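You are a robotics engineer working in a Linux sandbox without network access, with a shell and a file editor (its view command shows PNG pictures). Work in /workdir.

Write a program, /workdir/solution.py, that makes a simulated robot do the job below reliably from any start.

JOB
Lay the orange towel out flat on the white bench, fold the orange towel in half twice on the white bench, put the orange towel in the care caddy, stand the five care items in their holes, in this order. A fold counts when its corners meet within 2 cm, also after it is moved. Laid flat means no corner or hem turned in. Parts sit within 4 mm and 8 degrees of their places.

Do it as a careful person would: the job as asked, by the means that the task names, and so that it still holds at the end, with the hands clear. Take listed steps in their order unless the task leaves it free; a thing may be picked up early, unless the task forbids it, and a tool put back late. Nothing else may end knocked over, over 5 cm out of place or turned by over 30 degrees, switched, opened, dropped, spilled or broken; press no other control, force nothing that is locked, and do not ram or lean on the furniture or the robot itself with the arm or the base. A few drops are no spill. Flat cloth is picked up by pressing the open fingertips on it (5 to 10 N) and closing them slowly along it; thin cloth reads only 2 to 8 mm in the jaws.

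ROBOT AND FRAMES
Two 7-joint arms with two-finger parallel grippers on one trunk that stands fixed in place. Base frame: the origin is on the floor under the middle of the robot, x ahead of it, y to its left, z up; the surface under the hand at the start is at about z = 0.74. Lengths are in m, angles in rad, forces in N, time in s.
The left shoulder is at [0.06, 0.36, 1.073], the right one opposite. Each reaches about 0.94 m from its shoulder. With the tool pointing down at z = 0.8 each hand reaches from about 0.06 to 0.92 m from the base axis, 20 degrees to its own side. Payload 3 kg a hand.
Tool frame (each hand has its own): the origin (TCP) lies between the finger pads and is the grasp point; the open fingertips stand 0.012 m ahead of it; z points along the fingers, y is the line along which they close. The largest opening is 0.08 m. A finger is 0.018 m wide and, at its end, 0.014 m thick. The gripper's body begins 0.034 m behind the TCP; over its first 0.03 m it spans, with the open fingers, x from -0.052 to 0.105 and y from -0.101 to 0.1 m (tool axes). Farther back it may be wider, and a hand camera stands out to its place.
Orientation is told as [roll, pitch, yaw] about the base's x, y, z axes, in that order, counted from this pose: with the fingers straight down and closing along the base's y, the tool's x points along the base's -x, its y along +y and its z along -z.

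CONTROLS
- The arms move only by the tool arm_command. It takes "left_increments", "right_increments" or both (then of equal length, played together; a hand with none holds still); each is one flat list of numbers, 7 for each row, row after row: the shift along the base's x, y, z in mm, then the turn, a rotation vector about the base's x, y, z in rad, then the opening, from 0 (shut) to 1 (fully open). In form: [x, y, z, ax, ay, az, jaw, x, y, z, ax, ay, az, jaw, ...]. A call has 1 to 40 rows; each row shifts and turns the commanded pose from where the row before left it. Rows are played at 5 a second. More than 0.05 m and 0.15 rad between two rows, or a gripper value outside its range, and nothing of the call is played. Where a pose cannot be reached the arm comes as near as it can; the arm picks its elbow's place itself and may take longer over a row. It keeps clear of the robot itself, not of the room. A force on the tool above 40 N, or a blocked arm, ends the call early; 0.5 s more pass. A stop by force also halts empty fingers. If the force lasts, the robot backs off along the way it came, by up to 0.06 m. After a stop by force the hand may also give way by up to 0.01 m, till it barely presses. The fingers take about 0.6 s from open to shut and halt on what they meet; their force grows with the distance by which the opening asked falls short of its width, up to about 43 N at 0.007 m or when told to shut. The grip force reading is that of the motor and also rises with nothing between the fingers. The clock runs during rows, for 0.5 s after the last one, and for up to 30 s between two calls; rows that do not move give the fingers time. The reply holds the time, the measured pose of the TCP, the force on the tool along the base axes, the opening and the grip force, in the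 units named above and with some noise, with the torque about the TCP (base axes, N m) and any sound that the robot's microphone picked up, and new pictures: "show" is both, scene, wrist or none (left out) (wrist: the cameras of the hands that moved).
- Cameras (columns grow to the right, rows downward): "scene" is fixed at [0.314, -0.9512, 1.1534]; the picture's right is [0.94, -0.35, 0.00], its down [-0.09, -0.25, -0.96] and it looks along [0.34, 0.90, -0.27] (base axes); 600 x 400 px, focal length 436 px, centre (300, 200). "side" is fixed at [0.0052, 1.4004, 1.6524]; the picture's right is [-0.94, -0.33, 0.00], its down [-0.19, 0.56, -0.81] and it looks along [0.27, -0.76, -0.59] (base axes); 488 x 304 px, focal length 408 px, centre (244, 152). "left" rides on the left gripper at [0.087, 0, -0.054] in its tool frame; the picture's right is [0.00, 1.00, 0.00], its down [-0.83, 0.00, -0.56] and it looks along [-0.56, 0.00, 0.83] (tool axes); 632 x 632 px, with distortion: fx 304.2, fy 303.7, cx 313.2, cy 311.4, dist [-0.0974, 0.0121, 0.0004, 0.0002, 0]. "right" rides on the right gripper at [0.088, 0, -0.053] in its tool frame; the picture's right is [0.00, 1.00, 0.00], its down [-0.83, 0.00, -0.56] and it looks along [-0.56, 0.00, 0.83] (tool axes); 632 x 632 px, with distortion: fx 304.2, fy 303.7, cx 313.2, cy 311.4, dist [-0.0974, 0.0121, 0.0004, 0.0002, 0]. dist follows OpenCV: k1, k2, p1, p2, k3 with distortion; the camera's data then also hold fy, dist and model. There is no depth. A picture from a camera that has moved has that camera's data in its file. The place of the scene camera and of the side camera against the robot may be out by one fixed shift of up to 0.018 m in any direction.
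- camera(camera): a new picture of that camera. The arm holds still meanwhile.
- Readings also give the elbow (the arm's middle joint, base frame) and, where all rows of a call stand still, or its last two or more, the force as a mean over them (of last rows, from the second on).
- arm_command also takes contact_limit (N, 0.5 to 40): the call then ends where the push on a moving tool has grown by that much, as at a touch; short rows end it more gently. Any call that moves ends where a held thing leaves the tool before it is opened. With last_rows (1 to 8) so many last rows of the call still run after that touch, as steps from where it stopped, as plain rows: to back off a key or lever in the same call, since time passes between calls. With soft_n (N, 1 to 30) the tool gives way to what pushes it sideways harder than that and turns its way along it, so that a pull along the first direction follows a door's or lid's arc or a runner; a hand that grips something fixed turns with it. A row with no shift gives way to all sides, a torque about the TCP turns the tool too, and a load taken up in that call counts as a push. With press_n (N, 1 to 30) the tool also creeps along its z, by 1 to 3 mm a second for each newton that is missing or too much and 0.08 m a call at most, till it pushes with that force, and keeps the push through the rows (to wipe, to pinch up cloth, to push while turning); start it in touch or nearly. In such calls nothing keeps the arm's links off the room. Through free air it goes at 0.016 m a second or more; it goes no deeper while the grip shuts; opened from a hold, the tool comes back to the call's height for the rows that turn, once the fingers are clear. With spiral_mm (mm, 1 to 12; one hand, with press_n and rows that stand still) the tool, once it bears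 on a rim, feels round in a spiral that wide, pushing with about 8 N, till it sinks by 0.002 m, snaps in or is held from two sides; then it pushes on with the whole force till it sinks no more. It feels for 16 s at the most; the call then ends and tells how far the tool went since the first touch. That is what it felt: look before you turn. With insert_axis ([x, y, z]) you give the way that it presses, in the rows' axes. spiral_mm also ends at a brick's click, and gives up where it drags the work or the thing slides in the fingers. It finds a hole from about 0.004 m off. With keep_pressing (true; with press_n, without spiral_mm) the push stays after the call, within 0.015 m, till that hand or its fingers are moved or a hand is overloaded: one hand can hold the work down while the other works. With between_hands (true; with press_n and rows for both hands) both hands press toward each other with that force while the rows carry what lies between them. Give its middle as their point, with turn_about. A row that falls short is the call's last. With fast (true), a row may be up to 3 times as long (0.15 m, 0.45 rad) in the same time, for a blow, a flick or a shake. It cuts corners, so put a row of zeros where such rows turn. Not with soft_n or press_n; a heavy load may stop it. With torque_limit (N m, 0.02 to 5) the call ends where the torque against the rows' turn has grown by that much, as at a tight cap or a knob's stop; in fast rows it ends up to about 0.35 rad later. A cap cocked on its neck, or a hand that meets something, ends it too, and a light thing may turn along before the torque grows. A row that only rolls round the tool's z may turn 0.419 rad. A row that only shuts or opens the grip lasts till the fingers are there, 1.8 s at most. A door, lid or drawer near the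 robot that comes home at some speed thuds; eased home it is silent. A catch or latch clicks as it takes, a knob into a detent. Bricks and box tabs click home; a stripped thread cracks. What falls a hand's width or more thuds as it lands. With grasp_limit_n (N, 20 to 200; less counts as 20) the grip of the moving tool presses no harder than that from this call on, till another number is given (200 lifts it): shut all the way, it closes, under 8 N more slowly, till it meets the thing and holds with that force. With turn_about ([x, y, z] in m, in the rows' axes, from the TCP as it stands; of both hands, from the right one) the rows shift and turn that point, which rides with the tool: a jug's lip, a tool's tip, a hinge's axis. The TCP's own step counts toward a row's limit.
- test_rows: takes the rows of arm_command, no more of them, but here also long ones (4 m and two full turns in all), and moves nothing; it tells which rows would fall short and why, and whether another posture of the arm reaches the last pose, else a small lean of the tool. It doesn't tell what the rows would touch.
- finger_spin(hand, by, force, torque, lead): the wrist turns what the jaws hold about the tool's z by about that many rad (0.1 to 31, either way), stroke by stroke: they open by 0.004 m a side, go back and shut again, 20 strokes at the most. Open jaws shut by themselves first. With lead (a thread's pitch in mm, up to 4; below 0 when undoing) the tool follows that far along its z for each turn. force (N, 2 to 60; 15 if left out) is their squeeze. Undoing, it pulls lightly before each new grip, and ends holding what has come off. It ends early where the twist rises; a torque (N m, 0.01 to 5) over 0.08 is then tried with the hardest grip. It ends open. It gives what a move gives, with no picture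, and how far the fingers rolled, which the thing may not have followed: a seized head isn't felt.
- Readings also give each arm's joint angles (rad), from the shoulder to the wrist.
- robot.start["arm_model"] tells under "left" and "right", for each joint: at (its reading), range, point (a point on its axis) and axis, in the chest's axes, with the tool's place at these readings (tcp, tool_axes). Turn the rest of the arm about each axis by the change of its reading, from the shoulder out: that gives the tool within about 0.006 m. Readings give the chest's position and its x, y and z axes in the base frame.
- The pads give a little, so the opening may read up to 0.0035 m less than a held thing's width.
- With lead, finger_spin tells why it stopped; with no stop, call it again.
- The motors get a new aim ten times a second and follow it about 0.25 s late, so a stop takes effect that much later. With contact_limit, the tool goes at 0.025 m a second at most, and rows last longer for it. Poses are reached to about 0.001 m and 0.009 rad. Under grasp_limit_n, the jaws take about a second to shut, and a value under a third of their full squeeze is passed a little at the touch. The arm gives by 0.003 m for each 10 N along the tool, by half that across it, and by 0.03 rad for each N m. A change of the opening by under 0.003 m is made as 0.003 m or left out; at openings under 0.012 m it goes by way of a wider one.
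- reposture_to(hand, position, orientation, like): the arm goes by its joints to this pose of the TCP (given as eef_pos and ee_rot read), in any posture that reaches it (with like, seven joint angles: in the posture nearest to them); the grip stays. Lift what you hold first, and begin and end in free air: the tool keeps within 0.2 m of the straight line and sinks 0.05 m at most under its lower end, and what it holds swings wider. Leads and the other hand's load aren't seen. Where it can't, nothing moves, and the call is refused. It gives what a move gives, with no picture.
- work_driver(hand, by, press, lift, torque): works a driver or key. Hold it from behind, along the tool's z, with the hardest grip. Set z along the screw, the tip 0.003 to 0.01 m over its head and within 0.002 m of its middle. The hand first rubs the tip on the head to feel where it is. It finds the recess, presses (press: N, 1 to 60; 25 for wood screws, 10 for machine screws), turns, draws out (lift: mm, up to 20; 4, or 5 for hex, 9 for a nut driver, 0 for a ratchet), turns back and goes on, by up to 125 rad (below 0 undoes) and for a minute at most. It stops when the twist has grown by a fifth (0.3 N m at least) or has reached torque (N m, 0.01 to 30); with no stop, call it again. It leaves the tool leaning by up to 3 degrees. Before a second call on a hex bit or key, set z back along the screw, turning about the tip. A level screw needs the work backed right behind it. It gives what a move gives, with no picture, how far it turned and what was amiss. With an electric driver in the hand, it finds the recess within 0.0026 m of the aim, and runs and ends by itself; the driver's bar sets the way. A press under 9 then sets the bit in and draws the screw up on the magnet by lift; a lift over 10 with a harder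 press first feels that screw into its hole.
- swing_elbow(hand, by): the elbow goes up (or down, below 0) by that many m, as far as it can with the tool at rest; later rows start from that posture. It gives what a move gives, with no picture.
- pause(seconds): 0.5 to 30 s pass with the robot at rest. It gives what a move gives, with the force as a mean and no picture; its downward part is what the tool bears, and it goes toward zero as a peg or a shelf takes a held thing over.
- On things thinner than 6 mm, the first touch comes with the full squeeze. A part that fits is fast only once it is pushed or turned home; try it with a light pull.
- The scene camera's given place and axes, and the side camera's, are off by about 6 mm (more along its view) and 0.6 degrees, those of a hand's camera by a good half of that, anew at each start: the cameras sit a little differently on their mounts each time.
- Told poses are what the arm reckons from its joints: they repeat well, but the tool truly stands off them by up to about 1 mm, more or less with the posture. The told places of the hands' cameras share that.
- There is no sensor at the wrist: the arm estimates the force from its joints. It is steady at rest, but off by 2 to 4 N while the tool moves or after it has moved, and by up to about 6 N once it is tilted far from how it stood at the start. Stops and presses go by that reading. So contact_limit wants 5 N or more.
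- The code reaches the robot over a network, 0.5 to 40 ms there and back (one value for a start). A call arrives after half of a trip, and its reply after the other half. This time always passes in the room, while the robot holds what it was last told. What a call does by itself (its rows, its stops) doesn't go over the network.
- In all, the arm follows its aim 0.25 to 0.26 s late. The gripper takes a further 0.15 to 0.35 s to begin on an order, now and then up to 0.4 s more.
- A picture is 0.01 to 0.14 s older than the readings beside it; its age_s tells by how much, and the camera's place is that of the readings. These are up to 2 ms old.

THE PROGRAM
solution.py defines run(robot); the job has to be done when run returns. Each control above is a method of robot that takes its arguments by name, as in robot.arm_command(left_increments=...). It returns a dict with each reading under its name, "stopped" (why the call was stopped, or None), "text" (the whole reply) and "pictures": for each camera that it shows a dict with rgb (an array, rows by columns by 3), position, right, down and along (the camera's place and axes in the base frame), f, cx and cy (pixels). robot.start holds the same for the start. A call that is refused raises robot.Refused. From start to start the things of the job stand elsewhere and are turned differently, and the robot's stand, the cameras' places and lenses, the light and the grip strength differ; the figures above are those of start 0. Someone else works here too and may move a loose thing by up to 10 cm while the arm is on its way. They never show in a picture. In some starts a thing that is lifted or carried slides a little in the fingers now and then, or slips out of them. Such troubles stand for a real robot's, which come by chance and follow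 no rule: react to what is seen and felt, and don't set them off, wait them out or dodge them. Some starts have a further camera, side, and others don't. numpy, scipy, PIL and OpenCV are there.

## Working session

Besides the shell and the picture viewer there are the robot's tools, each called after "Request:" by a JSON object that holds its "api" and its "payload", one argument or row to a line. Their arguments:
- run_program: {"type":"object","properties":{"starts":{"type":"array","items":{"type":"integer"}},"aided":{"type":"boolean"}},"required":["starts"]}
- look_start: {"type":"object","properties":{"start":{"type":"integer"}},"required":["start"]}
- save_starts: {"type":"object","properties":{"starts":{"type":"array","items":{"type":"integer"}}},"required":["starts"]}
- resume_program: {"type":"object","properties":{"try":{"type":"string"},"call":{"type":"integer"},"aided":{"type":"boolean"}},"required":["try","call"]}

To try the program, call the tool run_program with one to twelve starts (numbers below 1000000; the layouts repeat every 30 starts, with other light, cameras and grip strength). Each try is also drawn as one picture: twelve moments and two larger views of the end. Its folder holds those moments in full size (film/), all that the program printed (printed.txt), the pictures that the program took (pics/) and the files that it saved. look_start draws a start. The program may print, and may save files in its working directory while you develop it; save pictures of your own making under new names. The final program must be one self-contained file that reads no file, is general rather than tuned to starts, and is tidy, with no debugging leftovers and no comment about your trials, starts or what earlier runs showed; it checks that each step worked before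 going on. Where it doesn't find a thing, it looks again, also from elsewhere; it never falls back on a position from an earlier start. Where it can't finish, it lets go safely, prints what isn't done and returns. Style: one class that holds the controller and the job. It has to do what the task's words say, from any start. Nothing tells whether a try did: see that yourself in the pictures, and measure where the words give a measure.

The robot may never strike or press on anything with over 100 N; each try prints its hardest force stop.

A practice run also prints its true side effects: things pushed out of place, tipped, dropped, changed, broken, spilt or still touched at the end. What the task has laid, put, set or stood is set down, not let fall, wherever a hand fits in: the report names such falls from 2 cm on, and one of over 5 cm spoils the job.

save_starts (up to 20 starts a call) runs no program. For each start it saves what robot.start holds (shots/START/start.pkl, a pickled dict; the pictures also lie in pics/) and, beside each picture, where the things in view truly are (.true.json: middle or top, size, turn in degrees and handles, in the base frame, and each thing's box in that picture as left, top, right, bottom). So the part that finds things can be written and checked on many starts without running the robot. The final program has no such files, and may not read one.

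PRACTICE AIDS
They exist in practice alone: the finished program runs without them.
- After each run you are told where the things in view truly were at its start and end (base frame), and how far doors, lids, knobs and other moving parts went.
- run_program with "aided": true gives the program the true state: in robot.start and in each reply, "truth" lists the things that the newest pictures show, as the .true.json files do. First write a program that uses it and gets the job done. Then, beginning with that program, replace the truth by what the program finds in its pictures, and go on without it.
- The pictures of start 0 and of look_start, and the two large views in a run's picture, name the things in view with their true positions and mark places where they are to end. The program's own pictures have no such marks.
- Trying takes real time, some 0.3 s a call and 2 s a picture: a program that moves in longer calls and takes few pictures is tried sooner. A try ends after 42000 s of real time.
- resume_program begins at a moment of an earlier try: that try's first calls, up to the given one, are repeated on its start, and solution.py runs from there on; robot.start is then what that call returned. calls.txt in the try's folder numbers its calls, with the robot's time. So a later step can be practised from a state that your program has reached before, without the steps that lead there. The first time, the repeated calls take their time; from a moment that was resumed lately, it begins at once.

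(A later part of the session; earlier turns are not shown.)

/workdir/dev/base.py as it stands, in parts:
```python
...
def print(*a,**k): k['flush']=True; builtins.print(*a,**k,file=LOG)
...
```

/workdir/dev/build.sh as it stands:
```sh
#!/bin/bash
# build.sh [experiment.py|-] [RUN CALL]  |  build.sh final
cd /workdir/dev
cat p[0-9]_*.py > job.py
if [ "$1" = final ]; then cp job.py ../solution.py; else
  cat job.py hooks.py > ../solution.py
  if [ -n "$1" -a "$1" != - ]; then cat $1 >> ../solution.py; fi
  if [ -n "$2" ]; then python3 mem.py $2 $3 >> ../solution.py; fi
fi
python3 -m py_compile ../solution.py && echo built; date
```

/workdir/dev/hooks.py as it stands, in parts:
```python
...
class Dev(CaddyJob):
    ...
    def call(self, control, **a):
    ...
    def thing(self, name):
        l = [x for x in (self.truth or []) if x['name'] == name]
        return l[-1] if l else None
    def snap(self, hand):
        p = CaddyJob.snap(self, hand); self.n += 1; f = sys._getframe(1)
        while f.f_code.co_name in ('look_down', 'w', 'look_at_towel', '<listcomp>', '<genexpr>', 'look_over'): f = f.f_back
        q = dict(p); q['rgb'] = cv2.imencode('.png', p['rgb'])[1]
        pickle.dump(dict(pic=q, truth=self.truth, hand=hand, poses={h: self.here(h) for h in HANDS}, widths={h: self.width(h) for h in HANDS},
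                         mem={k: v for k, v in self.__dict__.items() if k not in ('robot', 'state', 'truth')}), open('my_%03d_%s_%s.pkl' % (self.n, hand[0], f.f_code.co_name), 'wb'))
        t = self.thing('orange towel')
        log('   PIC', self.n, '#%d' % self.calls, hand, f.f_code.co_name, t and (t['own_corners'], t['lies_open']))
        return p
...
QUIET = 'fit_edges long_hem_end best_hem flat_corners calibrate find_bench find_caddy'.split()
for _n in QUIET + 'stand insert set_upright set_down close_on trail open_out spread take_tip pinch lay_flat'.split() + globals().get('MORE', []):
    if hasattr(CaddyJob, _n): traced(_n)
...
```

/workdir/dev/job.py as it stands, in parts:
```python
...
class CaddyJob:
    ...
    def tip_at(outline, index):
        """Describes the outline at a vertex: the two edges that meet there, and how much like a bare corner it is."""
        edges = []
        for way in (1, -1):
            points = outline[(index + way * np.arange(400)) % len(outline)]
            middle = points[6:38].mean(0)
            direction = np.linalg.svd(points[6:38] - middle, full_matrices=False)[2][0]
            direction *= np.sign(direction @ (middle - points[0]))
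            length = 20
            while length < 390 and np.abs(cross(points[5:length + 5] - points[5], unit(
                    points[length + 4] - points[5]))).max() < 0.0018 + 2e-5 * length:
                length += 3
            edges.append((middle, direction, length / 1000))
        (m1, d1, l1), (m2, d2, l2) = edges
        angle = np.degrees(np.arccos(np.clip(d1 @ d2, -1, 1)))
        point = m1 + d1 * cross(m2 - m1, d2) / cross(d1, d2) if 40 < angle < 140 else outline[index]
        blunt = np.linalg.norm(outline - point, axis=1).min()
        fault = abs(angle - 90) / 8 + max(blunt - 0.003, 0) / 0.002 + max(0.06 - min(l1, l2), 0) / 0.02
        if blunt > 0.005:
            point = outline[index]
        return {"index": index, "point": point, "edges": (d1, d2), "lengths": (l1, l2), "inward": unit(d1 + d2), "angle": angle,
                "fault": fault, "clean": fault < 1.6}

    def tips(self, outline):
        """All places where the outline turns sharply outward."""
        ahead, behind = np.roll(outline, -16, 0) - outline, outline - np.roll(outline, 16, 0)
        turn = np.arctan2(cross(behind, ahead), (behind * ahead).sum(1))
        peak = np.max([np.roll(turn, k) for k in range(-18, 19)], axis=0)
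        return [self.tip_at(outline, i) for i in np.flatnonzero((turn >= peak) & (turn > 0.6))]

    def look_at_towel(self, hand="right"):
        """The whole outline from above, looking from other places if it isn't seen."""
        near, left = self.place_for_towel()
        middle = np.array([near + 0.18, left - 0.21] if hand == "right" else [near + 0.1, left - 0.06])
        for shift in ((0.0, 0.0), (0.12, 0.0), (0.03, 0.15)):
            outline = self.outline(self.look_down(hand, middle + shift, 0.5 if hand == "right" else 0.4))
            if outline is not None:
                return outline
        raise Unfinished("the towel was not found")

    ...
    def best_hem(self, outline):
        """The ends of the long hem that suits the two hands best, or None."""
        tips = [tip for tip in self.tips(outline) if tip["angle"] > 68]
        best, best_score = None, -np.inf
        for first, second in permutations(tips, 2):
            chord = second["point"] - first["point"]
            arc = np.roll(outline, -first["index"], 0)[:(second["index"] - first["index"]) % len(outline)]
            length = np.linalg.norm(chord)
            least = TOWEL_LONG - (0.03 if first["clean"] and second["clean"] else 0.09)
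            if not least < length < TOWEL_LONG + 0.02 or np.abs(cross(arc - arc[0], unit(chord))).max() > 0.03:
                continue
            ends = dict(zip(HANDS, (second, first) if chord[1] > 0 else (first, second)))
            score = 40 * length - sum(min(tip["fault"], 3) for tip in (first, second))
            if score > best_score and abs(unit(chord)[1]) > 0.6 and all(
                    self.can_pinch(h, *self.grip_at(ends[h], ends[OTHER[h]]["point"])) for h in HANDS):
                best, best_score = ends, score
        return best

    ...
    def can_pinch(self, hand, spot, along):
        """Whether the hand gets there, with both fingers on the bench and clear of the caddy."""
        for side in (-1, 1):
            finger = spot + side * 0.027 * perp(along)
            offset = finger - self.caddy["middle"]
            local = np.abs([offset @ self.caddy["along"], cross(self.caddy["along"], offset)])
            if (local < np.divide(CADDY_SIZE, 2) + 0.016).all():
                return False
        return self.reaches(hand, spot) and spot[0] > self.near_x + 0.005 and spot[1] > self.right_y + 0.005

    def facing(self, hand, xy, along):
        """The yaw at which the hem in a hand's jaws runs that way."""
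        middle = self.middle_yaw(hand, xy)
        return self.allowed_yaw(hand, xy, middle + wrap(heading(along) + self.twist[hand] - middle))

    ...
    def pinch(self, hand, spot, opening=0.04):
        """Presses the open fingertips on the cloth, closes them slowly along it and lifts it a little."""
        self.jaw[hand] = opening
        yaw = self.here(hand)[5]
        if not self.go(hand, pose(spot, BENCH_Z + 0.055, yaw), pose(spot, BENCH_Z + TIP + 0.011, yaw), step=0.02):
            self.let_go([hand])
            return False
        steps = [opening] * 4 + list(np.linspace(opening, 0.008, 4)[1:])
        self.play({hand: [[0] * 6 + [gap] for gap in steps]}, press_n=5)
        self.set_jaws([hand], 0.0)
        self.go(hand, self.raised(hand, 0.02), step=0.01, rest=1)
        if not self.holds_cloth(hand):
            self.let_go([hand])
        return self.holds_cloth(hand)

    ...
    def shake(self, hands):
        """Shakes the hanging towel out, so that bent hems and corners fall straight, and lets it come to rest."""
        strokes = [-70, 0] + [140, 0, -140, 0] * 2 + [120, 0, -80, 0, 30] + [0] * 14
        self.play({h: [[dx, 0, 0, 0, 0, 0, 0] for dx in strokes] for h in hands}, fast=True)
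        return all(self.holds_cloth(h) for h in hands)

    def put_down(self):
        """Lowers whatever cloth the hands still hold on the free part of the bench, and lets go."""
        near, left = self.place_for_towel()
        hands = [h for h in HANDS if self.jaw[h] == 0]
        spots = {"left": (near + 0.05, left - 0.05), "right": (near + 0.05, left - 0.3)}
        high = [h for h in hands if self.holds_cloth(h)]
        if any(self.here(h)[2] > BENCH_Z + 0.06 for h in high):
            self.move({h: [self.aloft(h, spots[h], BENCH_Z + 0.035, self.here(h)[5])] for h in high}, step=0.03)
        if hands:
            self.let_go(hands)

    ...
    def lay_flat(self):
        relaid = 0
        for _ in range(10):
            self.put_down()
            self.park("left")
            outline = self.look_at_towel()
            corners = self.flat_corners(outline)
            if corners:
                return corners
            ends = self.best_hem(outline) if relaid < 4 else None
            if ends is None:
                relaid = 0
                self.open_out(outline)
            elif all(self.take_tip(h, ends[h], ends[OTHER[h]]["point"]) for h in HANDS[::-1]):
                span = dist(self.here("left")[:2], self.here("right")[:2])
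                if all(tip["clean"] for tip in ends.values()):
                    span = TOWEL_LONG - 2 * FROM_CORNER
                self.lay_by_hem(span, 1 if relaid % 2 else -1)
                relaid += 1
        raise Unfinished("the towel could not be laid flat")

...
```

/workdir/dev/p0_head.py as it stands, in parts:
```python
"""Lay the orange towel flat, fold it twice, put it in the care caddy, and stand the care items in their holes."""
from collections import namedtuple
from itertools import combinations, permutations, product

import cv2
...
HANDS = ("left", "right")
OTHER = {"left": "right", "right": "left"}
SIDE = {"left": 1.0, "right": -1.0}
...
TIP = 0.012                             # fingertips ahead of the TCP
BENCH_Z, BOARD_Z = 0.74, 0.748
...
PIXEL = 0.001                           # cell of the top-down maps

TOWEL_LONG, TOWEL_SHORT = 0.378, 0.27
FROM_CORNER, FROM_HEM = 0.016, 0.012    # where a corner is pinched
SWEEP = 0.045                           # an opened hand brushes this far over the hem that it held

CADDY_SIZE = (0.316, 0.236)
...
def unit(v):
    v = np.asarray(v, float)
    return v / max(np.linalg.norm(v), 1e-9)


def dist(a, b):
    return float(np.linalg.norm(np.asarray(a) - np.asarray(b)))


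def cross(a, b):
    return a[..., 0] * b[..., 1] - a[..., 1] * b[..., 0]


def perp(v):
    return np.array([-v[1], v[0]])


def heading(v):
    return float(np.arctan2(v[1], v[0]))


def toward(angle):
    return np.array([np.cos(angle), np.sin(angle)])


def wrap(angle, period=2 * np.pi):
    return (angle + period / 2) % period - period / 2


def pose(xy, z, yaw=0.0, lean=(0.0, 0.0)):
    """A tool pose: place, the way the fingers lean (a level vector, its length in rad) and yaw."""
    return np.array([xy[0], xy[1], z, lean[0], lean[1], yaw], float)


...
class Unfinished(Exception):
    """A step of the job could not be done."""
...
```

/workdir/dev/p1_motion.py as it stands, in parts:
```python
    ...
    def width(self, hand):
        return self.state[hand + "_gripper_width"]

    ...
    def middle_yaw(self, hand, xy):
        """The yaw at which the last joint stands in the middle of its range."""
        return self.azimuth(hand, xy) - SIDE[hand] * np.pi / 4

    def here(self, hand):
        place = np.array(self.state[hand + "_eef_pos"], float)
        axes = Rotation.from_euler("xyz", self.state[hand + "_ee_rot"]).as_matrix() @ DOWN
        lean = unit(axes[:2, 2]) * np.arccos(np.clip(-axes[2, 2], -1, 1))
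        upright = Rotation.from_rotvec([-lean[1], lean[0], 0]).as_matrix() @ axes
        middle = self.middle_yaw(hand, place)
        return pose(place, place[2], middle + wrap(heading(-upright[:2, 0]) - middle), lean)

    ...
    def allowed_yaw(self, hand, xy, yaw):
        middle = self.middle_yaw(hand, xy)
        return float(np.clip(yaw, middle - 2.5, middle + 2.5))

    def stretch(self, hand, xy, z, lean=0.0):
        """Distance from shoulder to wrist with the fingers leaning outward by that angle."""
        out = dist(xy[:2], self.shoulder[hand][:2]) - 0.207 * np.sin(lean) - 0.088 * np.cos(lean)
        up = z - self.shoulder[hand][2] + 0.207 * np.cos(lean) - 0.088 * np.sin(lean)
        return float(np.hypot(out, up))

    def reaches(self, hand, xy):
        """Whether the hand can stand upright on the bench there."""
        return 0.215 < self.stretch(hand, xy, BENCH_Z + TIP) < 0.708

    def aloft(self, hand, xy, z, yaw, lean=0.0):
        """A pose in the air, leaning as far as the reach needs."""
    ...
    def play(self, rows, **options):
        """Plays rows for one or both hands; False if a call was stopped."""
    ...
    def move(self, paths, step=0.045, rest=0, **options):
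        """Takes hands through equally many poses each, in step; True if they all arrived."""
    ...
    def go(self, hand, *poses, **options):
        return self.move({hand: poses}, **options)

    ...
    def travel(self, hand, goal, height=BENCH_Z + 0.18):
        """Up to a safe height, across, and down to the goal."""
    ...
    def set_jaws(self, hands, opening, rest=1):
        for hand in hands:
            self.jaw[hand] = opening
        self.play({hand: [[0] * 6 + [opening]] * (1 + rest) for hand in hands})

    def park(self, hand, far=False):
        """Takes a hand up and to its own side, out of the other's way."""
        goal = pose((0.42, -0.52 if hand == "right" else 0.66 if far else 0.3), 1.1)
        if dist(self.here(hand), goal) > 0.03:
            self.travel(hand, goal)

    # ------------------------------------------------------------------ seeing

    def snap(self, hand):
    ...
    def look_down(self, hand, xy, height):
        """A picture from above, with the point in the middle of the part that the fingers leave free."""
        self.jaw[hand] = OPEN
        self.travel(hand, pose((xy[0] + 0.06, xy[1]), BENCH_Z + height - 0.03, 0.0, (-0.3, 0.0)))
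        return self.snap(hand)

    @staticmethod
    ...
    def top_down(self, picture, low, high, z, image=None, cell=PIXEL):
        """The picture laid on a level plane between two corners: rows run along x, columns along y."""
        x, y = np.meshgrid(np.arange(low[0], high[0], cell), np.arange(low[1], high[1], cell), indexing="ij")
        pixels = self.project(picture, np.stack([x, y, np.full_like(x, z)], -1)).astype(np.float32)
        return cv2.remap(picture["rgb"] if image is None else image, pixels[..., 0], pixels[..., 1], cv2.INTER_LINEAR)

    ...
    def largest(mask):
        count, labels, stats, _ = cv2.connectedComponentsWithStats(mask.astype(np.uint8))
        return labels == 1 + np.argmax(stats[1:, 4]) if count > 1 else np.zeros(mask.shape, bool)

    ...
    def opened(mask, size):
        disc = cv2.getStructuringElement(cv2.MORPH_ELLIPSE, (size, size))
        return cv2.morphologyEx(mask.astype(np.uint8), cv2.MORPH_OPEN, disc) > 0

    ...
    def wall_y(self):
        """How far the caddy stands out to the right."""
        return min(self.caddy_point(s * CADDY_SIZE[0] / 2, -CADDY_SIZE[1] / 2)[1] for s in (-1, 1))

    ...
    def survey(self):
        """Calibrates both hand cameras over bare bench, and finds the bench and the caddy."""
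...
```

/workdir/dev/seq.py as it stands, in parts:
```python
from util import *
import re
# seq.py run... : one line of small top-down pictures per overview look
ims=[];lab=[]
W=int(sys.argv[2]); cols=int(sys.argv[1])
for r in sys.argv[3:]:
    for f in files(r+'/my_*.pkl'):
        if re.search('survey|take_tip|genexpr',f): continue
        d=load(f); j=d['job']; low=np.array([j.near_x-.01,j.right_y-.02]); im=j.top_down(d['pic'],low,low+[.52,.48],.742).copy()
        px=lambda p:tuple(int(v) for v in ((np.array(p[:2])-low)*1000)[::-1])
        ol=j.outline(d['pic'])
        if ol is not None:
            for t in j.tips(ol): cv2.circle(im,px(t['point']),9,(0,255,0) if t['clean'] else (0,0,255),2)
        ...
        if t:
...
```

```bash
cd /workdir/dev; cp p2_towel.py old_p2_v2.txt; python3 - <<'E'
import re
s=open('p0_head.py').read()
s=s.replace('''TOWEL_LONG, TOWEL_SHORT = 0.378, 0.27
FROM_CORNER, FROM_HEM = 0.016, 0.012    # where a corner is pinched
SWEEP = 0.045                           # an opened hand brushes this far over the hem that it held
''','''TOWEL_LONG, TOWEL_SHORT = 0.392, 0.288
FROM_CORNER, FLAP = 0.017, 0.02         # a corner is pinched this far along its hem and this far inside it
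PINCH_GAP = 0.036                       # opening of the jaws as they come down on cloth
''')
open('p0_head.py','w').write(s)
s=open('p1_motion.py').read()
s=s.replace('''    def park(self, hand, far=False):''','''    def untwist(self, hand):
        """Brings the elbow back over the line from shoulder to hand if it has wandered off."""
        at = self.here(hand)
        azimuth = self.azimuth(hand, at)
        if abs(self.state[hand + "_joint angles"][2]) > 0.6:
            with suppress(self.robot.Refused):
                self.call("reposture_to", hand=hand, position=list(self.state[hand + "_eef_pos"]),
                          orientation=list(self.state[hand + "_ee_rot"]),
                          like=[azimuth, -0.3, 0.0, 2.3, 0.0, 1.1, azimuth - float(at[5])])

    def park(self, hand, far=False):''')
s=s.replace('''            self.travel(hand, goal)

    # ---''','''            self.travel(hand, goal)
            self.untwist(hand)

    # ---''')
s=s.replace('''0.0, (-0.3, 0.0)))
        return self.snap(hand)''','''0.0, (-0.3, 0.0)))
        self.untwist(hand)
        return self.snap(hand)''')
open('p1_motion.py','w').write(s)
s=open('p0_head.py').read()
s=s.replace("from collections import namedtuple\n","from collections import namedtuple\nfrom contextlib import suppress\n")
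open('p0_head.py','w').write(s)
E
cat > p2_towel.py <<'E'
    # ------------------------------------------------------------------ the towel in pictures

    def outline(self, picture, around=None, radius=1.0):
        """The towel's outline on the bench as points a millimetre apart, counterclockwise; or None."""
        low = np.array([self.near_x + 0.003, self.right_y + 0.003])
        high = np.array([self.near_x + 0.77, self.caddy["middle"][1] + 0.1])
        if around is not None:
            low, high = np.maximum(low, around - radius), np.minimum(high, around + radius)
        if (high - low).min() < 0.01:
            return None
        view = self.top_down(picture, low, high, BENCH_Z + 0.002).astype(np.float32) + 4
        red, green, blue = cv2.GaussianBlur(view, (0, 0), 0.7).transpose(2, 0, 1)
        cloth = self.largest(self.opened((red > 1.25 * green) & (red > 1.55 * blue) & (green > 0.9 * blue), 3))
        if cloth.sum() < 400:
            return None
        contours = cv2.findContours(cloth.astype(np.uint8), cv2.RETR_EXTERNAL, cv2.CHAIN_APPROX_NONE)[0]
        points = gaussian_filter1d(low + PIXEL * max(contours, key=len)[:, 0, ::-1], 1.5, axis=0, mode="wrap")
        points = np.vstack([points, points[:1]])
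        run = np.r_[0, np.cumsum(np.linalg.norm(np.diff(points, axis=0), axis=1))]
        marks = np.arange(0, run[-1], 0.001)
        points = np.c_[np.interp(marks, run, points[:, 0]), np.interp(marks, run, points[:, 1])]
        return points if self.area(points) > 0 else points[::-1]

    @staticmethod
    def area(outline):
        return cross(outline, np.roll(outline, -1, 0)).sum() / 2

    @staticmethod
    def tip_at(outline, index, stretch=slice(6, 38)):
        """Describes the outline at a vertex: the two edges that meet there, and how much like a bare corner it is."""
        edges = []
        for way in (1, -1):
            points = outline[(index + way * np.arange(400)) % len(outline)]
            middle = points[stretch].mean(0)
            direction = np.linalg.svd(points[stretch] - middle, full_matrices=False)[2][0]
            direction *= np.sign(direction @ (middle - points[0]))
            length = 20
            while length < 390 and np.abs(cross(points[5:length + 5] - points[5], unit(
                    points[length + 4] - points[5]))).max() < 0.0018 + 2e-5 * length:
                length += 3
            edges.append((middle, direction, length / 1000))
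        (m1, d1, l1), (m2, d2, l2) = edges
        angle = np.degrees(np.arccos(np.clip(d1 @ d2, -1, 1)))
        meeting = m1 + d1 * cross(m2 - m1, d2) / cross(d1, d2) if 40 < angle < 140 else outline[index]
        blunt = np.linalg.norm(outline - meeting, axis=1).min()
        fault = abs(angle - 90) / 8 + max(blunt - 0.003, 0) / 0.002 + max(0.06 - min(l1, l2), 0) / 0.02
        return {"index": index, "point": meeting if blunt < 0.007 else outline[index], "blunt": blunt, "angle": angle,
                "edges": (d1, d2), "lengths": (l1, l2), "inward": unit(d1 + d2), "fault": fault, "clean": fault < 1.6}

    def tips(self, outline):
        """All places where the outline turns sharply outward."""
        ahead, behind = np.roll(outline, -16, 0) - outline, outline - np.roll(outline, 16, 0)
        turn = np.arctan2(cross(behind, ahead), (behind * ahead).sum(1))
        peak = np.max([np.roll(turn, k) for k in range(-18, 19)], axis=0)
        return [self.tip_at(outline, i) for i in np.flatnonzero((turn >= peak) & (turn > 0.6))]

    def corners(self, outline):
        """The corners of a roughly rectangular outline: near left, near right, far right, far left."""
        angle = wrap(np.radians(cv2.minAreaRect((outline / PIXEL).astype(np.float32))[2]), np.pi / 2)
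        diagonals = [toward(angle + turn * np.pi / 4) for turn in (3, 5, 7, 1)]
        return [self.tip_at(outline, np.argmax(outline @ diagonal), slice(18, 70)) for diagonal in diagonals]

    def look_at_towel(self, hand="right"):
        """The whole outline from above, looking from other places if it isn't seen."""
        near, left = self.place_for_towel()
        middle = np.array([near + 0.13, left - 0.2] if hand == "right" else [0.45, left - 0.08])
        for shift in ((0.0, 0.0), (0.12, 0.0), (-0.05, 0.15)):
            outline = self.outline(self.look_down(hand, middle + shift, 0.48 if hand == "right" else 0.4))
            if outline is not None:
                return outline
        raise Unfinished("the towel was not found")

    def place_for_towel(self):
        """Where the near hem and the left edge of the flat towel go: on the bench, and in easy reach of both hands."""
        left = self.wall_y() - np.clip((self.wall_y() - self.right_y - TOWEL_LONG) / 2, 0.018, 0.04)
        near = self.near_x + 0.03
        while dist((near + FLAP, left - TOWEL_LONG + FROM_CORNER), self.shoulder["right"][:2]) < 0.36:
            near += 0.005
        return near, left

    def lies_flat(self, outline):
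        """Whether the outline is the towel's whole rectangle, with no corner or hem turned in."""
        corners = self.corners(outline)
        points = np.array([corner["point"] for corner in corners])
        sides = np.linalg.norm(np.roll(points, -1, 0) - points, axis=1) - [TOWEL_LONG, TOWEL_SHORT] * 2
        return (np.abs(sides).max() < 0.012 and self.area(outline) > 0.975 * TOWEL_LONG * TOWEL_SHORT
                and all(c["blunt"] < 0.007 and abs(c["angle"] - 90) < 8 for c in corners))

    def best_hem(self, outline):
        """The ends of the long hem that suits the two hands best, or None."""
        tips = [tip for tip in self.tips(outline) if tip["angle"] > 68]
        is_open = self.area(outline) > 0.62 * TOWEL_LONG * TOWEL_SHORT
        best, best_score = None, -np.inf
        for first, second in permutations(tips, 2):
            chord = second["point"] - first["point"]
            arc = np.roll(outline, -first["index"], 0)[:(second["index"] - first["index"]) % len(outline)]
            length = np.linalg.norm(chord)
            if not (TOWEL_LONG - (0.1 if is_open else 0.025) < length < TOWEL_LONG + 0.015
                    and (is_open or first["clean"] and second["clean"])
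                    and np.abs(cross(arc - arc[0], unit(chord))).max() < 0.035):
                continue
            ends = dict(zip(HANDS, (second, first) if chord[1] > 0 else (first, second)))
            score = 40 * length - sum(min(tip["fault"], 3) for tip in (first, second))
            if score > best_score and abs(unit(chord)[1]) > 0.6 and all(
                    self.can_pinch(h, self.grip_at(ends[h], ends[OTHER[h]]["point"])) for h in HANDS):
                best, best_score = ends, score
        return best

    def next_corner(self, outline):
        """The tip at the other end of the hem that runs from the left hand away from the robot, or None."""
        anchor = self.here("left")[:2]
        best, best_score = None, -np.inf
        for tip in self.tips(outline):
            offset = anchor - tip["point"]
            if (60 < tip["angle"] < 150 and 0.2 < np.linalg.norm(offset) < TOWEL_LONG + 0.01 and offset[0] < -0.13
                    and tip["edges"][0] @ unit(offset) > np.cos(0.45 if tip["angle"] < 115 else 0.3)
                    and self.can_pinch("right", self.grip_at(tip, anchor))):
                score = 2 * heading(-offset) - min(tip["fault"], 3)
                if score > best_score:
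                    best, best_score = tip, score
        return best

    # ------------------------------------------------------------------ handling cloth

    def holds_cloth(self, hand):
        return self.jaw[hand] == 0 and 0.0012 < self.width(hand) < 0.015

    @staticmethod
    def grip_at(tip, partner=None):
        """Where to pinch a tip, the line that the jaws close on, and the way into the cloth (none at a narrow tip)."""
        if tip["angle"] < 68:
            return tip["point"] + 0.028 * tip["inward"], tip["inward"], np.zeros(2)
        merits = tip["lengths"] if partner is None else [edge @ (partner - tip["point"]) for edge in tip["edges"]]
        along = tip["edges"][int(np.argmax(merits))]
        inside = perp(along) * np.sign(perp(along) @ tip["inward"])
        return tip["point"] + FROM_CORNER * along + FLAP * inside, along, inside

    def can_pinch(self, hand, grip):
        """Whether the hand gets there, with both fingers on the bench and clear of the caddy."""
        spot, along, inside = grip
        for side in (-1, 1):
            finger = spot - inside * PINCH_GAP / 2 + side * (PINCH_GAP / 2 + 0.014) * perp(along)
            offset = finger - self.caddy["middle"]
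            local = np.abs([offset @ self.caddy["along"], cross(self.caddy["along"], offset)])
            if (local < np.divide(CADDY_SIZE, 2) + 0.018).all():
                return False
        return self.reaches(hand, spot) and spot[0] > self.near_x + 0.01 and spot[1] > self.right_y + 0.005

    def facing(self, hand, xy, along):
        """The yaw at which the hem in a hand's jaws runs that way."""
        middle = self.middle_yaw(hand, xy)
        return self.allowed_yaw(hand, xy, middle + wrap(heading(along) + self.twist[hand] - middle))

    def hover(self, hand, grip):
        spot, along, _ = grip
        self.twist[hand] = 0.0 if abs(wrap(heading(along) - self.middle_yaw(hand, spot))) < 1.9 else np.pi
        self.jaw[hand] = PINCH_GAP
        return self.travel(hand, self.aloft(hand, spot, BENCH_Z + 0.1, self.facing(hand, spot, along)), BENCH_Z + 0.15)

    def pinch(self, grips):
        """Presses the open fingertips on the cloth, closes them slowly along it and lifts it a little.

        The inner finger stays where it is and holds the cloth still, while the outer one pushes the hem up against it.
        """
        hands = list(grips)
        self.jaw.update(dict.fromkeys(hands, PINCH_GAP))
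        down = {h: [pose(spot - inside * PINCH_GAP / 2, BENCH_Z + z, self.here(h)[5], 0.06 * inside)
                    for z in (0.055, TIP + 0.011)] for h, (spot, _, inside) in grips.items()}
        if self.move(down, step=0.02):
            gaps = np.linspace(PINCH_GAP, 0.008, 4)[1:]
            self.play({h: [[0] * 6 + [PINCH_GAP]] * 4 + [[*(1000 * (PINCH_GAP - 0.004) / 6 * inside), 0, 0, 0, 0, gap]
                                                         for gap in gaps] for h, (_, _, inside) in grips.items()}, press_n=6)
            self.set_jaws(hands, 0.0)
            self.move({h: [pose(self.here(h), self.here(h)[2] + 0.014, self.here(h)[5])] for h in hands}, step=0.01, rest=1)
        self.let_go([h for h in hands if not self.holds_cloth(h)])

    def let_go(self, hands):
        if hands:
            self.set_jaws(hands, 0.045)
            self.move({h: [self.aloft(h, self.here(h), self.here(h)[2] + 0.08, self.here(h)[5])] for h in hands}, step=0.03)

    def take(self, tips, partner=None):
        """Pinches the cloth at a tip for each hand, after a close look to see that the tips are still there."""
        grips = {h: self.grip_at(tip, tips[OTHER[h]]["point"] if len(tips) > 1 else partner) for h, tip in tips.items()}
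        if not all(self.hover(h, grips[h]) for h in tips):
            return False
        for deeper in (0.0, 0.005, 0.015):
            now = {}
            for hand, tip in tips.items():
                if not self.holds_cloth(hand):
                    outline = self.outline(self.snap(hand), tip["point"], 0.08)
                    if outline is None or np.linalg.norm(outline - tip["point"], axis=1).min() > 0.03:
                        return False
                    shifts = [seen["point"] - tip["point"] for seen in self.tips(outline)
                              if dist(seen["point"], tip["point"]) < 0.02 and seen["inward"] @ tip["inward"] > 0.95
                              and max(seen["fault"], tip["fault"]) < 3]
                    spot, along, inside = grips[hand]
                    now[hand] = (spot + sum(shifts[:1]) + deeper * tip["inward"], along, inside)
            if not all(self.can_pinch(h, grip) for h, grip in now.items()):
                return False
            self.pinch(now)
            if all(self.holds_cloth(h) for h in tips):
                return True
        return False

    def shake(self, hands):
        """Shakes the hanging towel out, so that bent hems and corners fall straight, and lets it come to rest."""
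        strokes = [-70, 0] + [140, 0, -140, 0] * 2 + [120, 0, -80, 0, 30] + [0] * 10
        self.play({h: [[dx, 0, 0, 0, 0, 0, 0] for dx in strokes] for h in hands}, fast=True)
        return all(self.holds_cloth(h) for h in hands)

    def put_down(self):
        """Lowers whatever cloth the hands still hold on the free part of the bench, and lets go."""
        near, left = self.place_for_towel()
        spots = {"left": (near + 0.05, left - 0.07), "right": (near + 0.05, left - 0.3)}
        holding = [h for h in HANDS if self.holds_cloth(h)]
        if any(self.here(h)[2] > BENCH_Z + 0.06 for h in holding):
            self.move({h: [self.aloft(h, spots[h], BENCH_Z + 0.04, self.here(h)[5])] for h in holding}, step=0.03)
        self.let_go([h for h in HANDS if self.jaw[h] == 0])

    # ------------------------------------------------------------------ laying the towel flat

    def trail(self):
        """The right hand lets the towel hang and draws it out, so that its lowest corner lies in reach of both hands."""
        length = np.hypot(TOWEL_LONG - FROM_CORNER, TOWEL_SHORT - FLAP)
        goal, way = np.array([max(self.near_x + 0.14, 0.44), self.wall_y() - 0.08]), toward(-0.6)
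        end = goal + (length - 0.03) * way
        yaw = self.facing("right", end, -way)
        top = BENCH_Z + length + 0.08
        if not (self.go("right", self.aloft("right", self.here("right"), top - 0.1, self.here("right")[5]),
                        self.aloft("right", goal + (0.05, -0.12), top, yaw)) and self.shake(["right"])):
            return False
        path = [(goal - (0.12, 0), length + 0.05), (goal - (0.11, 0), length - 0.02), (goal + 0.02 * way, length - 0.05),
                (end, 0.04)]
        return self.go("right", *[self.aloft("right", xy, BENCH_Z + z, yaw) for xy, z in path],
                       step=0.03) and self.holds_cloth("right")

    def spread(self, span, drop, end, way, height=0.035):
        """Both hands lift the towel `span` apart so that it hangs by `drop`, shake it out and draw it along x.

        The left hand stops at `end`, at that height.
        """
        y = {"left": end[1], "right": end[1] - span}
        start = max(end[0] - way * (drop - height + 0.08), 0.3)
        while self.stretch("left", (start, y["left"]), BENCH_Z + drop + 0.05, 0.7) > 0.69:
            start -= 0.005

        def carry(*points, **options):
            return self.move({h: [self.aloft(h, (x, y[h]), BENCH_Z + z, self.facing(h, (end[0], y[h]), (0, -SIDE[h])))
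                                  for x, z in points] for h in HANDS}, **options)

        self.move({h: [self.aloft(h, self.here(h), BENCH_Z + 0.15, self.here(h)[5])] for h in HANDS})
        if not (carry((0.47, drop + 0.12)) and self.shake(HANDS)):
            return False
        carry((start, drop + 0.06), step=0.03, rest=3)
        return carry((start + 0.01 * way, drop - 0.015), (start + 0.06 * way, drop - 0.035), (end[0], height),
                     step=0.025) and all(self.holds_cloth(h) for h in HANDS)

    def sweep_off(self, hands, way, height=0.006):
        """Opens the hands just over the bench and brushes the hem that stood between their fingers down flat."""
        at = {h: self.here(h) for h in hands}
        self.move({h: [self.aloft(h, at[h], BENCH_Z + TIP + height, at[h][5])] for h in hands}, step=0.02)
        self.set_jaws(hands, 0.022)
        self.move({h: [self.aloft(h, at[h][:2] + 0.04 * np.asarray(way), BENCH_Z + TIP + z, at[h][5])
                       for z in (height, 0.08)] for h in hands}, step=0.012)

    def lay_by_hem(self, span, way):
        near, left = self.place_for_towel()
        end = (near + (FLAP if way < 0 else TOWEL_SHORT - FLAP), left - FROM_CORNER)
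        if self.spread(span, TOWEL_SHORT - FLAP, end, way):
            self.sweep_off(HANDS, (way, 0))

    def apart(self):
        return dist(self.here("left")[:3], self.here("right")[:3])

    def take_diagonal(self, outline):
        """From any heap: what hangs lowest is a corner, and what hangs lowest from a corner is the opposite one."""
        middle = outline.mean(0)
        tips = [tip for tip in self.tips(outline) if self.can_pinch("right", self.grip_at(tip))]
        tips.sort(key=lambda tip: min(tip["fault"], 3) - 15 * dist(tip["point"], middle))
        tip = next((tip for tip in tips[:2] if self.take({"right": tip})), None)
        for trailed in range(3):
            if tip is None or not self.trail():
                return False
            held, least = self.here("right")[:2], (0.435 if tip["clean"] else 0.45, 0.4, 0.36)[trailed]
            tips = self.tips(self.look_at_towel("left"))
            tip = max(tips, key=lambda tip: 40 * dist(tip["point"], held) - min(tip["fault"], 2))
            if dist(tip["point"], held) > least and self.can_pinch("left", self.grip_at(tip, held)):
                return self.take({"left": tip}, held)
            self.let_go(["right"])
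            self.park("left")
            if not (self.can_pinch("right", self.grip_at(tip, held)) and self.take({"right": tip}, held)):
                return False
        return False

    def open_out(self, outline):
        """Spreads the towel by a diagonal, which bares a short hem, then by that, which bares a long hem, then by that."""
        near, left = self.place_for_towel()
        if not (self.take_diagonal(outline) and self.spread(min(self.apart() - 0.01, 0.43), 0.23, (near, left - 0.02), -1)):
            return
        for by_short_hem in (True, False):
            self.let_go(["right"])
            tip = self.next_corner(self.look_at_towel())
            if tip is None or not self.take({"right": tip}, self.here("left")[:2]):
                return
            if not by_short_hem or self.apart() > 0.31:
                self.lay_by_hem(min(self.apart(), TOWEL_LONG - 2 * FROM_CORNER), 1)
                return
            end = (max(self.near_x + 0.02, 0.33), left - 0.03)
            if not self.spread(self.apart(), TOWEL_LONG - FLAP, end, -1, 0.08):
                return

    def lay_flat(self):
        """Opens the towel out and lays it by a long hem again and again until it lies flat; returns its outline."""
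        relaid = 0
        for _ in range(14):
            self.put_down()
            self.park("left")
            outline = self.look_at_towel()
            if self.lies_flat(outline):
                return outline
            ends = self.best_hem(outline) if relaid < 5 else None
            relaid = relaid + 1 if ends else 0
            if ends is None:
                self.open_out(outline)
            elif self.take(ends):
                clean = all(tip["clean"] for tip in ends.values())
                self.lay_by_hem(TOWEL_LONG - 2 * FROM_CORNER - 0.003 if clean else self.apart(), -1 if clean and relaid % 3 else 1)
        raise Unfinished("the towel could not be laid flat")

E
sed -i "s/^QUIET = .*/QUIET = 'fit_edges next_corner best_hem lies_flat calibrate find_bench find_caddy'.split()/; s/trail open_out spread take_tip pinch lay_flat/trail open_out spread take take_diagonal lay_flat/" hooks.py
sed -i "s/re.search('survey|take_tip|genexpr',f)/re.search('survey|take.pkl|take_tip|genexpr|look_for',f)/" seq.py
cat > e16.py <<'E'
def experiment(job):
    job.survey()
    n = [0]; orig = Dev.look_at_towel
    def limited(self, *a):
        if self.state['time_s'] > 420: raise Unfinished('time')
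        return orig(self, *a)
    Dev.look_at_towel = limited
    job.lay_flat()
    print('FLAT at', job.state['time_s'], job.thing('orange towel')['lies_open'])
E
sed -i "s/'look_at_towel', /'look_at_towel', 'limited', /" hooks.py
./build.sh e16.py
```

```text
built
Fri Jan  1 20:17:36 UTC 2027
```

Request:
{"api": "run_program", "payload": {
  "starts": [0,2,3,7,8,13,18,20],
  "aided": true
}}

```text
start 0: the program ran to its end; ended at 421 s after 227 calls; force stops 0; side effects: orange towel is still touched; picture: runs/033_start0/film.png
truly, at the start (base frame, m): orange towel middle [0.44, -0.198, 0.761], its own corners [[0.451, -0.31, 0.747], [0.416, -0.243, 0.741], [0.533, -0.151, 0.754], [0.415, -0.204, 0.741]], 19% lying open; white bench top [0.64, 0.179, 0.74], turned 90.0 degrees; care caddy top [0.415, 0.154, 0.744], turned 90.0 degrees; green solution bottle middle [0.492, 0.349, 0.794], turned -90.0 degrees; mini whitener bottle middle [0.306, 0.349, 0.788], turned -90.0 degrees; round dauber brush middle [0.552, 0.349, 0.79], turned -90.0 degrees; suede eraser middle [0.428, 0.349, 0.779], turned -90.0 degrees; cedar block middle [0.366, 0.349, 0.775], turned -90.0 degrees; stock board middle [0.43, 0.349, 0.744], turned -90.0 degrees; care caddy middle [0.445, 0.154, 0.758], turned -90.0 degrees; folded grey shorts middle [0.436, 0.579, 0.764], turned -89.0 degrees; folded black shorts middle [0.428, 0.576, 0.748], turned -91.0 degrees
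truly, at the end (base frame, m): orange towel middle [0.608, -0.172, 0.751], its own corners [[0.813, -0.299, 0.769], [0.613, -0.206, 0.741], [0.4, -0.067, 0.741], [0.566, -0.136, 0.741]], 39% lying open; white bench top [0.64, 0.179, 0.74], turned 90.0 degrees; care caddy top [0.415, 0.154, 0.744], turned 90.0 degrees; green solution bottle middle [0.492, 0.349, 0.794], turned -90.0 degrees; mini whitener bottle middle [0.306, 0.349, 0.788], turned -90.0 degrees; round dauber brush middle [0.552, 0.349, 0.79], turned -90.0 degrees; suede eraser middle [0.428, 0.349, 0.779], turned -90.0 degrees; cedar block middle [0.366, 0.349, 0.775], turned -90.0 degrees; stock board middle [0.43, 0.349, 0.744], turned -90.0 degrees; care caddy middle [0.445, 0.154, 0.758], turned -90.0 degrees; folded grey shorts middle [0.436, 0.579, 0.764], turned -89.0 degrees
<run_path>.Unfinished: time

start 2: the program ran to its end; ended at 423 s after 211 calls; force stops 0; side effects: none; picture: runs/033_start2/film.png
truly, at the start (base frame, m): orange towel middle [0.547, -0.396, 0.761], its own corners [[0.556, -0.505, 0.747], [0.524, -0.436, 0.741], [0.602, -0.331, 0.771], [0.499, -0.419, 0.741]], 24% lying open; white bench top [0.69, -0.021, 0.74], turned 90.0 degrees; care caddy top [0.465, -0.046, 0.744], turned 90.0 degrees; green solution bottle middle [0.542, 0.149, 0.794], turned -90.0 degrees; mini whitener bottle middle [0.356, 0.149, 0.788], turned -90.0 degrees; round dauber brush middle [0.602, 0.149, 0.79], turned -90.0 degrees; suede eraser middle [0.491, 0.152, 0.779], turned -153.0 degrees; cedar block middle [0.416, 0.149, 0.775], turned -90.0 degrees; stock board middle [0.48, 0.149, 0.744], turned -90.0 degrees; care caddy middle [0.495, -0.046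, 0.758], turned -90.0 degrees; folded grey shorts middle [0.486, 0.379, 0.764], turned -89.0 degrees; folded black shorts middle [0.478, 0.376, 0.748], turned -91.0 degrees; blue work shorts middle [0.912, 0.333, 0.768], its own corners (two of the hem, then the upper outer ends) [[0.957, 0.286, 0.741], [0.944, 0.395, 0.741], [0.962, 0.384, 0.764], [1.0, 0.332, 0.743]], the middle of its top edge [0.919, 0.423, 0.776], 24% lying open
truly, at the end (base frame, m): orange towel middle [0.447, -0.322, 0.746], its own corners [[0.406, -0.257, 0.747], [0.263, -0.437, 0.733], [0.651, -0.441, 0.743], [0.541, -0.232, 0.742]], 71% lying open; white bench top [0.69, -0.021, 0.74], turned 90.0 degrees; care caddy top [0.465, -0.046, 0.744], turned 90.0 degrees; green solution bottle middle [0.542, 0.149, 0.794], turned -90.0 degrees; mini whitener bottle middle [0.356, 0.149, 0.788], turned -90.0 degrees; round dauber brush middle [0.602, 0.149, 0.79], turned -90.0 degrees; suede eraser middle [0.491, 0.152, 0.779], turned -153.0 degrees; cedar block middle [0.416, 0.149, 0.775], turned -90.0 degrees; folded grey shorts middle [0.486, 0.379, 0.764], turned -89.0 degrees; folded black shorts middle [0.478, 0.376, 0.748], turned -91.0 degrees; stock board middle [0.48, 0.149, 0.744], turned -90.0 degrees
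<run_path>.Unfinished: time

start 3: the program ran to its end; ended at 446 s after 181 calls; force stops 0; side effects: orange towel is still touched; picture: runs/033_start3/film.png
truly, at the start (base frame, m): orange towel middle [0.416, -0.301, 0.764], its own corners [[0.49, -0.395, 0.753], [0.424, -0.368, 0.742], [0.441, -0.169, 0.741], [0.397, -0.345, 0.741]], 18% lying open; white bench top [0.64, 0.029, 0.74], turned 90.0 degrees; care caddy top [0.415, 0.004, 0.744], turned 90.0 degrees; green solution bottle middle [0.492, 0.199, 0.794], turned -90.0 degrees; mini whitener bottle middle [0.306, 0.199, 0.788], turned -90.0 degrees; round dauber brush middle [0.552, 0.199, 0.79], turned -90.0 degrees; suede eraser middle [0.441, 0.197, 0.779], turned 171.0 degrees; cedar block middle [0.366, 0.199, 0.775], turned -90.0 degrees; stock board middle [0.43, 0.199, 0.744], turned -90.0 degrees; care caddy middle [0.445, 0.004, 0.758], turned -90.0 degrees; folded grey shorts middle [0.436, 0.429, 0.764], turned -89.0 degrees
truly, at the end (base frame, m): orange towel middle [0.622, -0.319, 0.751], its own corners [[0.468, -0.141, 0.741], [0.548, -0.288, 0.747], [0.814, -0.462, 0.772], [0.663, -0.32, 0.741]], 40% lying open; white bench top [0.64, 0.029, 0.74], turned 90.0 degrees; care caddy top [0.415, 0.004, 0.744], turned 90.0 degrees; green solution bottle middle [0.492, 0.199, 0.794], turned -90.0 degrees; mini whitener bottle middle [0.306, 0.199, 0.788], turned -90.0 degrees; round dauber brush middle [0.552, 0.199, 0.79], turned -90.0 degrees; suede eraser middle [0.441, 0.197, 0.779], turned 171.0 degrees; cedar block middle [0.366, 0.199, 0.775], turned -90.0 degrees; folded grey shorts middle [0.436, 0.429, 0.764], turned -89.0 degrees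; stock board middle [0.43, 0.199, 0.744], turned -90.0 degrees; folded black shorts middle [0.428, 0.426, 0.748], turned -91.0 degrees
<run_path>.Unfinished: time

start 7: the program ran to its end; ended at 468 s after 227 calls; force stops 0; side effects: orange towel is still touched; picture: runs/033_start7/film.png
truly, at the start (base frame, m): orange towel middle [0.521, -0.251, 0.764], its own corners [[0.569, -0.359, 0.744], [0.511, -0.312, 0.741], [0.572, -0.198, 0.745], [0.501, -0.292, 0.741]], 19% lying open; white bench top [0.64, 0.079, 0.74], turned 90.0 degrees; care caddy top [0.415, 0.054, 0.744], turned 90.0 degrees; green solution bottle middle [0.492, 0.249, 0.794], turned -90.0 degrees; mini whitener bottle middle [0.306, 0.249, 0.788], turned -90.0 degrees; round dauber brush middle [0.552, 0.249, 0.79], turned -90.0 degrees; suede eraser middle [0.416, 0.247, 0.779], turned 123.0 degrees; cedar block middle [0.366, 0.249, 0.775], turned -90.0 degrees; stock board middle [0.43, 0.249, 0.744], turned -90.0 degrees; care caddy middle [0.445, 0.054, 0.758], turned -90.0 degrees; folded grey shorts middle [0.436, 0.479, 0.764], turned -89.0 degrees; folded black shorts middle [0.428, 0.476, 0.748], turned -91.0 degrees
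truly, at the end (base frame, m): orange towel middle [0.61, -0.289, 0.751], its own corners [[0.369, -0.239, 0.743], [0.613, -0.178, 0.747], [0.814, -0.41, 0.765], [0.648, -0.272, 0.741]], 43% lying open; white bench top [0.64, 0.079, 0.74], turned 90.0 degrees; care caddy top [0.415, 0.054, 0.744], turned 90.0 degrees; green solution bottle middle [0.492, 0.249, 0.794], turned -90.0 degrees; mini whitener bottle middle [0.306, 0.249, 0.788], turned -90.0 degrees; round dauber brush middle [0.552, 0.249, 0.79], turned -90.0 degrees; suede eraser middle [0.416, 0.247, 0.779], turned 123.0 degrees; cedar block middle [0.366, 0.249, 0.775], turned -90.0 degrees; stock board middle [0.43, 0.249, 0.744], turned -90.0 degrees; folded grey shorts middle [0.436, 0.479, 0.764], turned -89.0 degrees; folded black shorts middle [0.428, 0.476, 0.748], turned -91.0 degrees; care caddy middle [0.445, 0.054, 0.758], turned -90.0 degrees
<run_path>.Unfinished: time

start 8: the program ran to its end; ended at 432 s after 193 calls; force stops 0; side effects: none; picture: runs/033_start8/film.png
truly, at the start (base frame, m): orange towel middle [0.543, -0.207, 0.761], its own corners [[0.625, -0.29, 0.753], [0.555, -0.27, 0.743], [0.586, -0.169, 0.758], [0.526, -0.26, 0.741]], 21% lying open; white bench top [0.69, 0.129, 0.74], turned 90.0 degrees; care caddy top [0.465, 0.104, 0.744], turned 90.0 degrees; green solution bottle middle [0.542, 0.299, 0.794], turned -90.0 degrees; mini whitener bottle middle [0.356, 0.299, 0.788], turned -90.0 degrees; round dauber brush middle [0.602, 0.299, 0.79], turned -90.0 degrees; suede eraser middle [0.478, 0.299, 0.779], turned -90.0 degrees; cedar block middle [0.416, 0.299, 0.775], turned -90.0 degrees; care caddy middle [0.495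, 0.104, 0.758], turned -90.0 degrees; stock board middle [0.48, 0.299, 0.744], turned -90.0 degrees
truly, at the end (base frame, m): orange towel middle [0.468, -0.236, 0.75], its own corners [[0.464, -0.43, 0.748], [0.592, -0.184, 0.741], [0.466, -0.089, 0.745], [0.47, -0.345, 0.749]], 33% lying open; white bench top [0.69, 0.129, 0.74], turned 90.0 degrees; care caddy top [0.465, 0.104, 0.744], turned 90.0 degrees; green solution bottle middle [0.542, 0.299, 0.794], turned -90.0 degrees; mini whitener bottle middle [0.356, 0.299, 0.788], turned -90.0 degrees; round dauber brush middle [0.602, 0.299, 0.79], turned -90.0 degrees; suede eraser middle [0.478, 0.299, 0.779], turned -90.0 degrees; cedar block middle [0.416, 0.299, 0.775], turned -90.0 degrees; stock board middle [0.48, 0.299, 0.744], turned -90.0 degrees; folded grey shorts middle [0.486, 0.529, 0.764], turned -89.0 degrees; care caddy middle [0.495, 0.104, 0.758], turned -90.0 degrees; folded black shorts middle [0.478, 0.526, 0.748], turned -91.0 degrees
<run_path>.Unfinished: time

start 13: the program ran to its end; ended at 428 s after 208 calls; force stops 0; side effects: orange towel is still touched; picture: runs/033_start13/film.png
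truly, at the start (base frame, m): orange towel middle [0.525, -0.383, 0.76], its own corners [[0.595, -0.49, 0.743], [0.531, -0.451, 0.741], [0.456, -0.201, 0.741], [0.512, -0.395, 0.741]], 28% lying open; white bench top [0.64, -0.021, 0.74], turned 90.0 degrees; care caddy top [0.415, -0.046, 0.744], turned 90.0 degrees; green solution bottle middle [0.492, 0.149, 0.794], turned -90.0 degrees; mini whitener bottle middle [0.285, 0.151, 0.788], turned 26.0 degrees; round dauber brush middle [0.552, 0.149, 0.79], turned -90.0 degrees; suede eraser middle [0.428, 0.149, 0.779], turned -90.0 degrees; cedar block middle [0.366, 0.149, 0.775], turned -90.0 degrees; stock board middle [0.43, 0.149, 0.744], turned -90.0 degrees; care caddy middle [0.445, -0.046, 0.758], turned -90.0 degrees; folded grey shorts middle [0.436, 0.379, 0.764], turned -89.0 degrees; blue work shorts middle [0.862, 0.333, 0.768], its own corners (two of the hem, then the upper outer ends) [[0.907, 0.286, 0.741], [0.894, 0.394, 0.741], [0.912, 0.384, 0.764], [0.95, 0.332, 0.743]], the middle of its top edge [0.869, 0.423, 0.776], 24% lying open; folded black shorts middle [0.428, 0.376, 0.748], turned -91.0 degrees
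truly, at the end (base frame, m): orange towel middle [0.604, -0.38, 0.749], its own corners [[0.665, -0.386, 0.741], [0.809, -0.497, 0.772], [0.538, -0.272, 0.741], [0.42, -0.351, 0.741]], 54% lying open; white bench top [0.64, -0.021, 0.74], turned 90.0 degrees; care caddy top [0.415, -0.046, 0.744], turned 90.0 degrees; green solution bottle middle [0.492, 0.149, 0.794], turned -90.0 degrees; mini whitener bottle middle [0.285, 0.151, 0.788], turned 26.0 degrees; round dauber brush middle [0.552, 0.149, 0.79], turned -90.0 degrees; suede eraser middle [0.428, 0.149, 0.779], turned -90.0 degrees; cedar block middle [0.366, 0.149, 0.775], turned -90.0 degrees; folded grey shorts middle [0.436, 0.379, 0.764], turned -89.0 degrees; folded black shorts middle [0.428, 0.376, 0.748], turned -91.0 degrees; stock board middle [0.43, 0.149, 0.744], turned -90.0 degrees
<run_path>.Unfinished: time

start 18: the program ran to its end; ended at 489 s after 246 calls; force stops 0; side effects: none; picture: runs/033_start18/film.png
truly, at the start (base frame, m): orange towel middle [0.589, -0.186, 0.759], its own corners [[0.625, -0.29, 0.741], [0.578, -0.236, 0.741], [0.672, -0.149, 0.755], [0.528, -0.164, 0.741]], 23% lying open; white bench top [0.69, 0.179, 0.74], turned 90.0 degrees; care caddy top [0.465, 0.154, 0.744], turned 90.0 degrees; green solution bottle middle [0.542, 0.349, 0.794], turned -90.0 degrees; mini whitener bottle middle [0.356, 0.349, 0.788], turned -90.0 degrees; round dauber brush middle [0.602, 0.349, 0.79], turned -90.0 degrees; suede eraser middle [0.478, 0.349, 0.779], turned -90.0 degrees; cedar block middle [0.416, 0.349, 0.775], turned -90.0 degrees; stock board middle [0.48, 0.349, 0.744], turned -90.0 degrees; care caddy middle [0.495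, 0.154, 0.758], turned -90.0 degrees; folded grey shorts middle [0.486, 0.579, 0.764], turned -89.0 degrees; folded black shorts middle [0.478, 0.576, 0.748], turned -91.0 degrees
truly, at the end (base frame, m): orange towel middle [0.574, -0.114, 0.746], its own corners [[0.726, -0.283, 0.742], [0.641, -0.02, 0.741], [0.45, 0.029, 0.788], [0.43, -0.205, 0.741]], 71% lying open; white bench top [0.69, 0.179, 0.74], turned 90.0 degrees; care caddy top [0.465, 0.154, 0.744], turned 90.0 degrees; green solution bottle middle [0.542, 0.349, 0.794], turned -90.0 degrees; mini whitener bottle middle [0.356, 0.349, 0.788], turned -90.0 degrees; round dauber brush middle [0.602, 0.349, 0.79], turned -90.0 degrees; suede eraser middle [0.478, 0.349, 0.779], turned -90.0 degrees; cedar block middle [0.416, 0.349, 0.775], turned -90.0 degrees; stock board middle [0.48, 0.349, 0.744], turned -90.0 degrees; care caddy middle [0.495, 0.154, 0.758], turned -90.0 degrees; folded grey shorts middle [0.486, 0.579, 0.764], turned -89.0 degrees
<run_path>.Unfinished: time

start 20: the program ran to its end; ended at 430 s after 170 calls; force stops 0; side effects: orange towel is still touched; picture: runs/033_start20/film.png
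truly, at the start (base frame, m): orange towel middle [0.641, -0.362, 0.764], its own corners [[0.681, -0.466, 0.746], [0.619, -0.394, 0.741], [0.705, -0.286, 0.763], [0.61, -0.406, 0.741]], 19% lying open; white bench top [0.74, 0.029, 0.74], turned 90.0 degrees; care caddy top [0.515, 0.004, 0.744], turned 90.0 degrees; green solution bottle middle [0.592, 0.199, 0.794], turned -90.0 degrees; mini whitener bottle middle [0.406, 0.199, 0.788], turned -90.0 degrees; round dauber brush middle [0.652, 0.199, 0.79], turned -90.0 degrees; suede eraser middle [0.528, 0.199, 0.779], turned -90.0 degrees; cedar block middle [0.466, 0.199, 0.775], turned -90.0 degrees; stock board middle [0.53, 0.199, 0.744], turned -90.0 degrees; care caddy middle [0.545, 0.004, 0.758], turned -90.0 degrees; folded grey shorts middle [0.536, 0.429, 0.764], turned -89.0 degrees; folded black shorts middle [0.528, 0.426, 0.748], turned -91.0 degrees
truly, at the end (base frame, m): orange towel middle [0.665, -0.308, 0.752], its own corners [[0.526, -0.115, 0.753], [0.581, -0.301, 0.741], [0.858, -0.45, 0.762], [0.62, -0.334, 0.746]], 40% lying open; white bench top [0.74, 0.029, 0.74], turned 90.0 degrees; care caddy top [0.515, 0.004, 0.744], turned 90.0 degrees; green solution bottle middle [0.592, 0.199, 0.794], turned -90.0 degrees; mini whitener bottle middle [0.406, 0.199, 0.788], turned -90.0 degrees; round dauber brush middle [0.652, 0.199, 0.79], turned -90.0 degrees; suede eraser middle [0.528, 0.199, 0.779], turned -90.0 degrees; cedar block middle [0.466, 0.199, 0.775], turned -90.0 degrees; folded grey shorts middle [0.536, 0.429, 0.764], turned -89.0 degrees; stock board middle [0.53, 0.199, 0.744], turned -90.0 degrees; folded black shorts middle [0.528, 0.426, 0.748], turned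 -91.0 degrees
<run_path>.Unfinished: time
```

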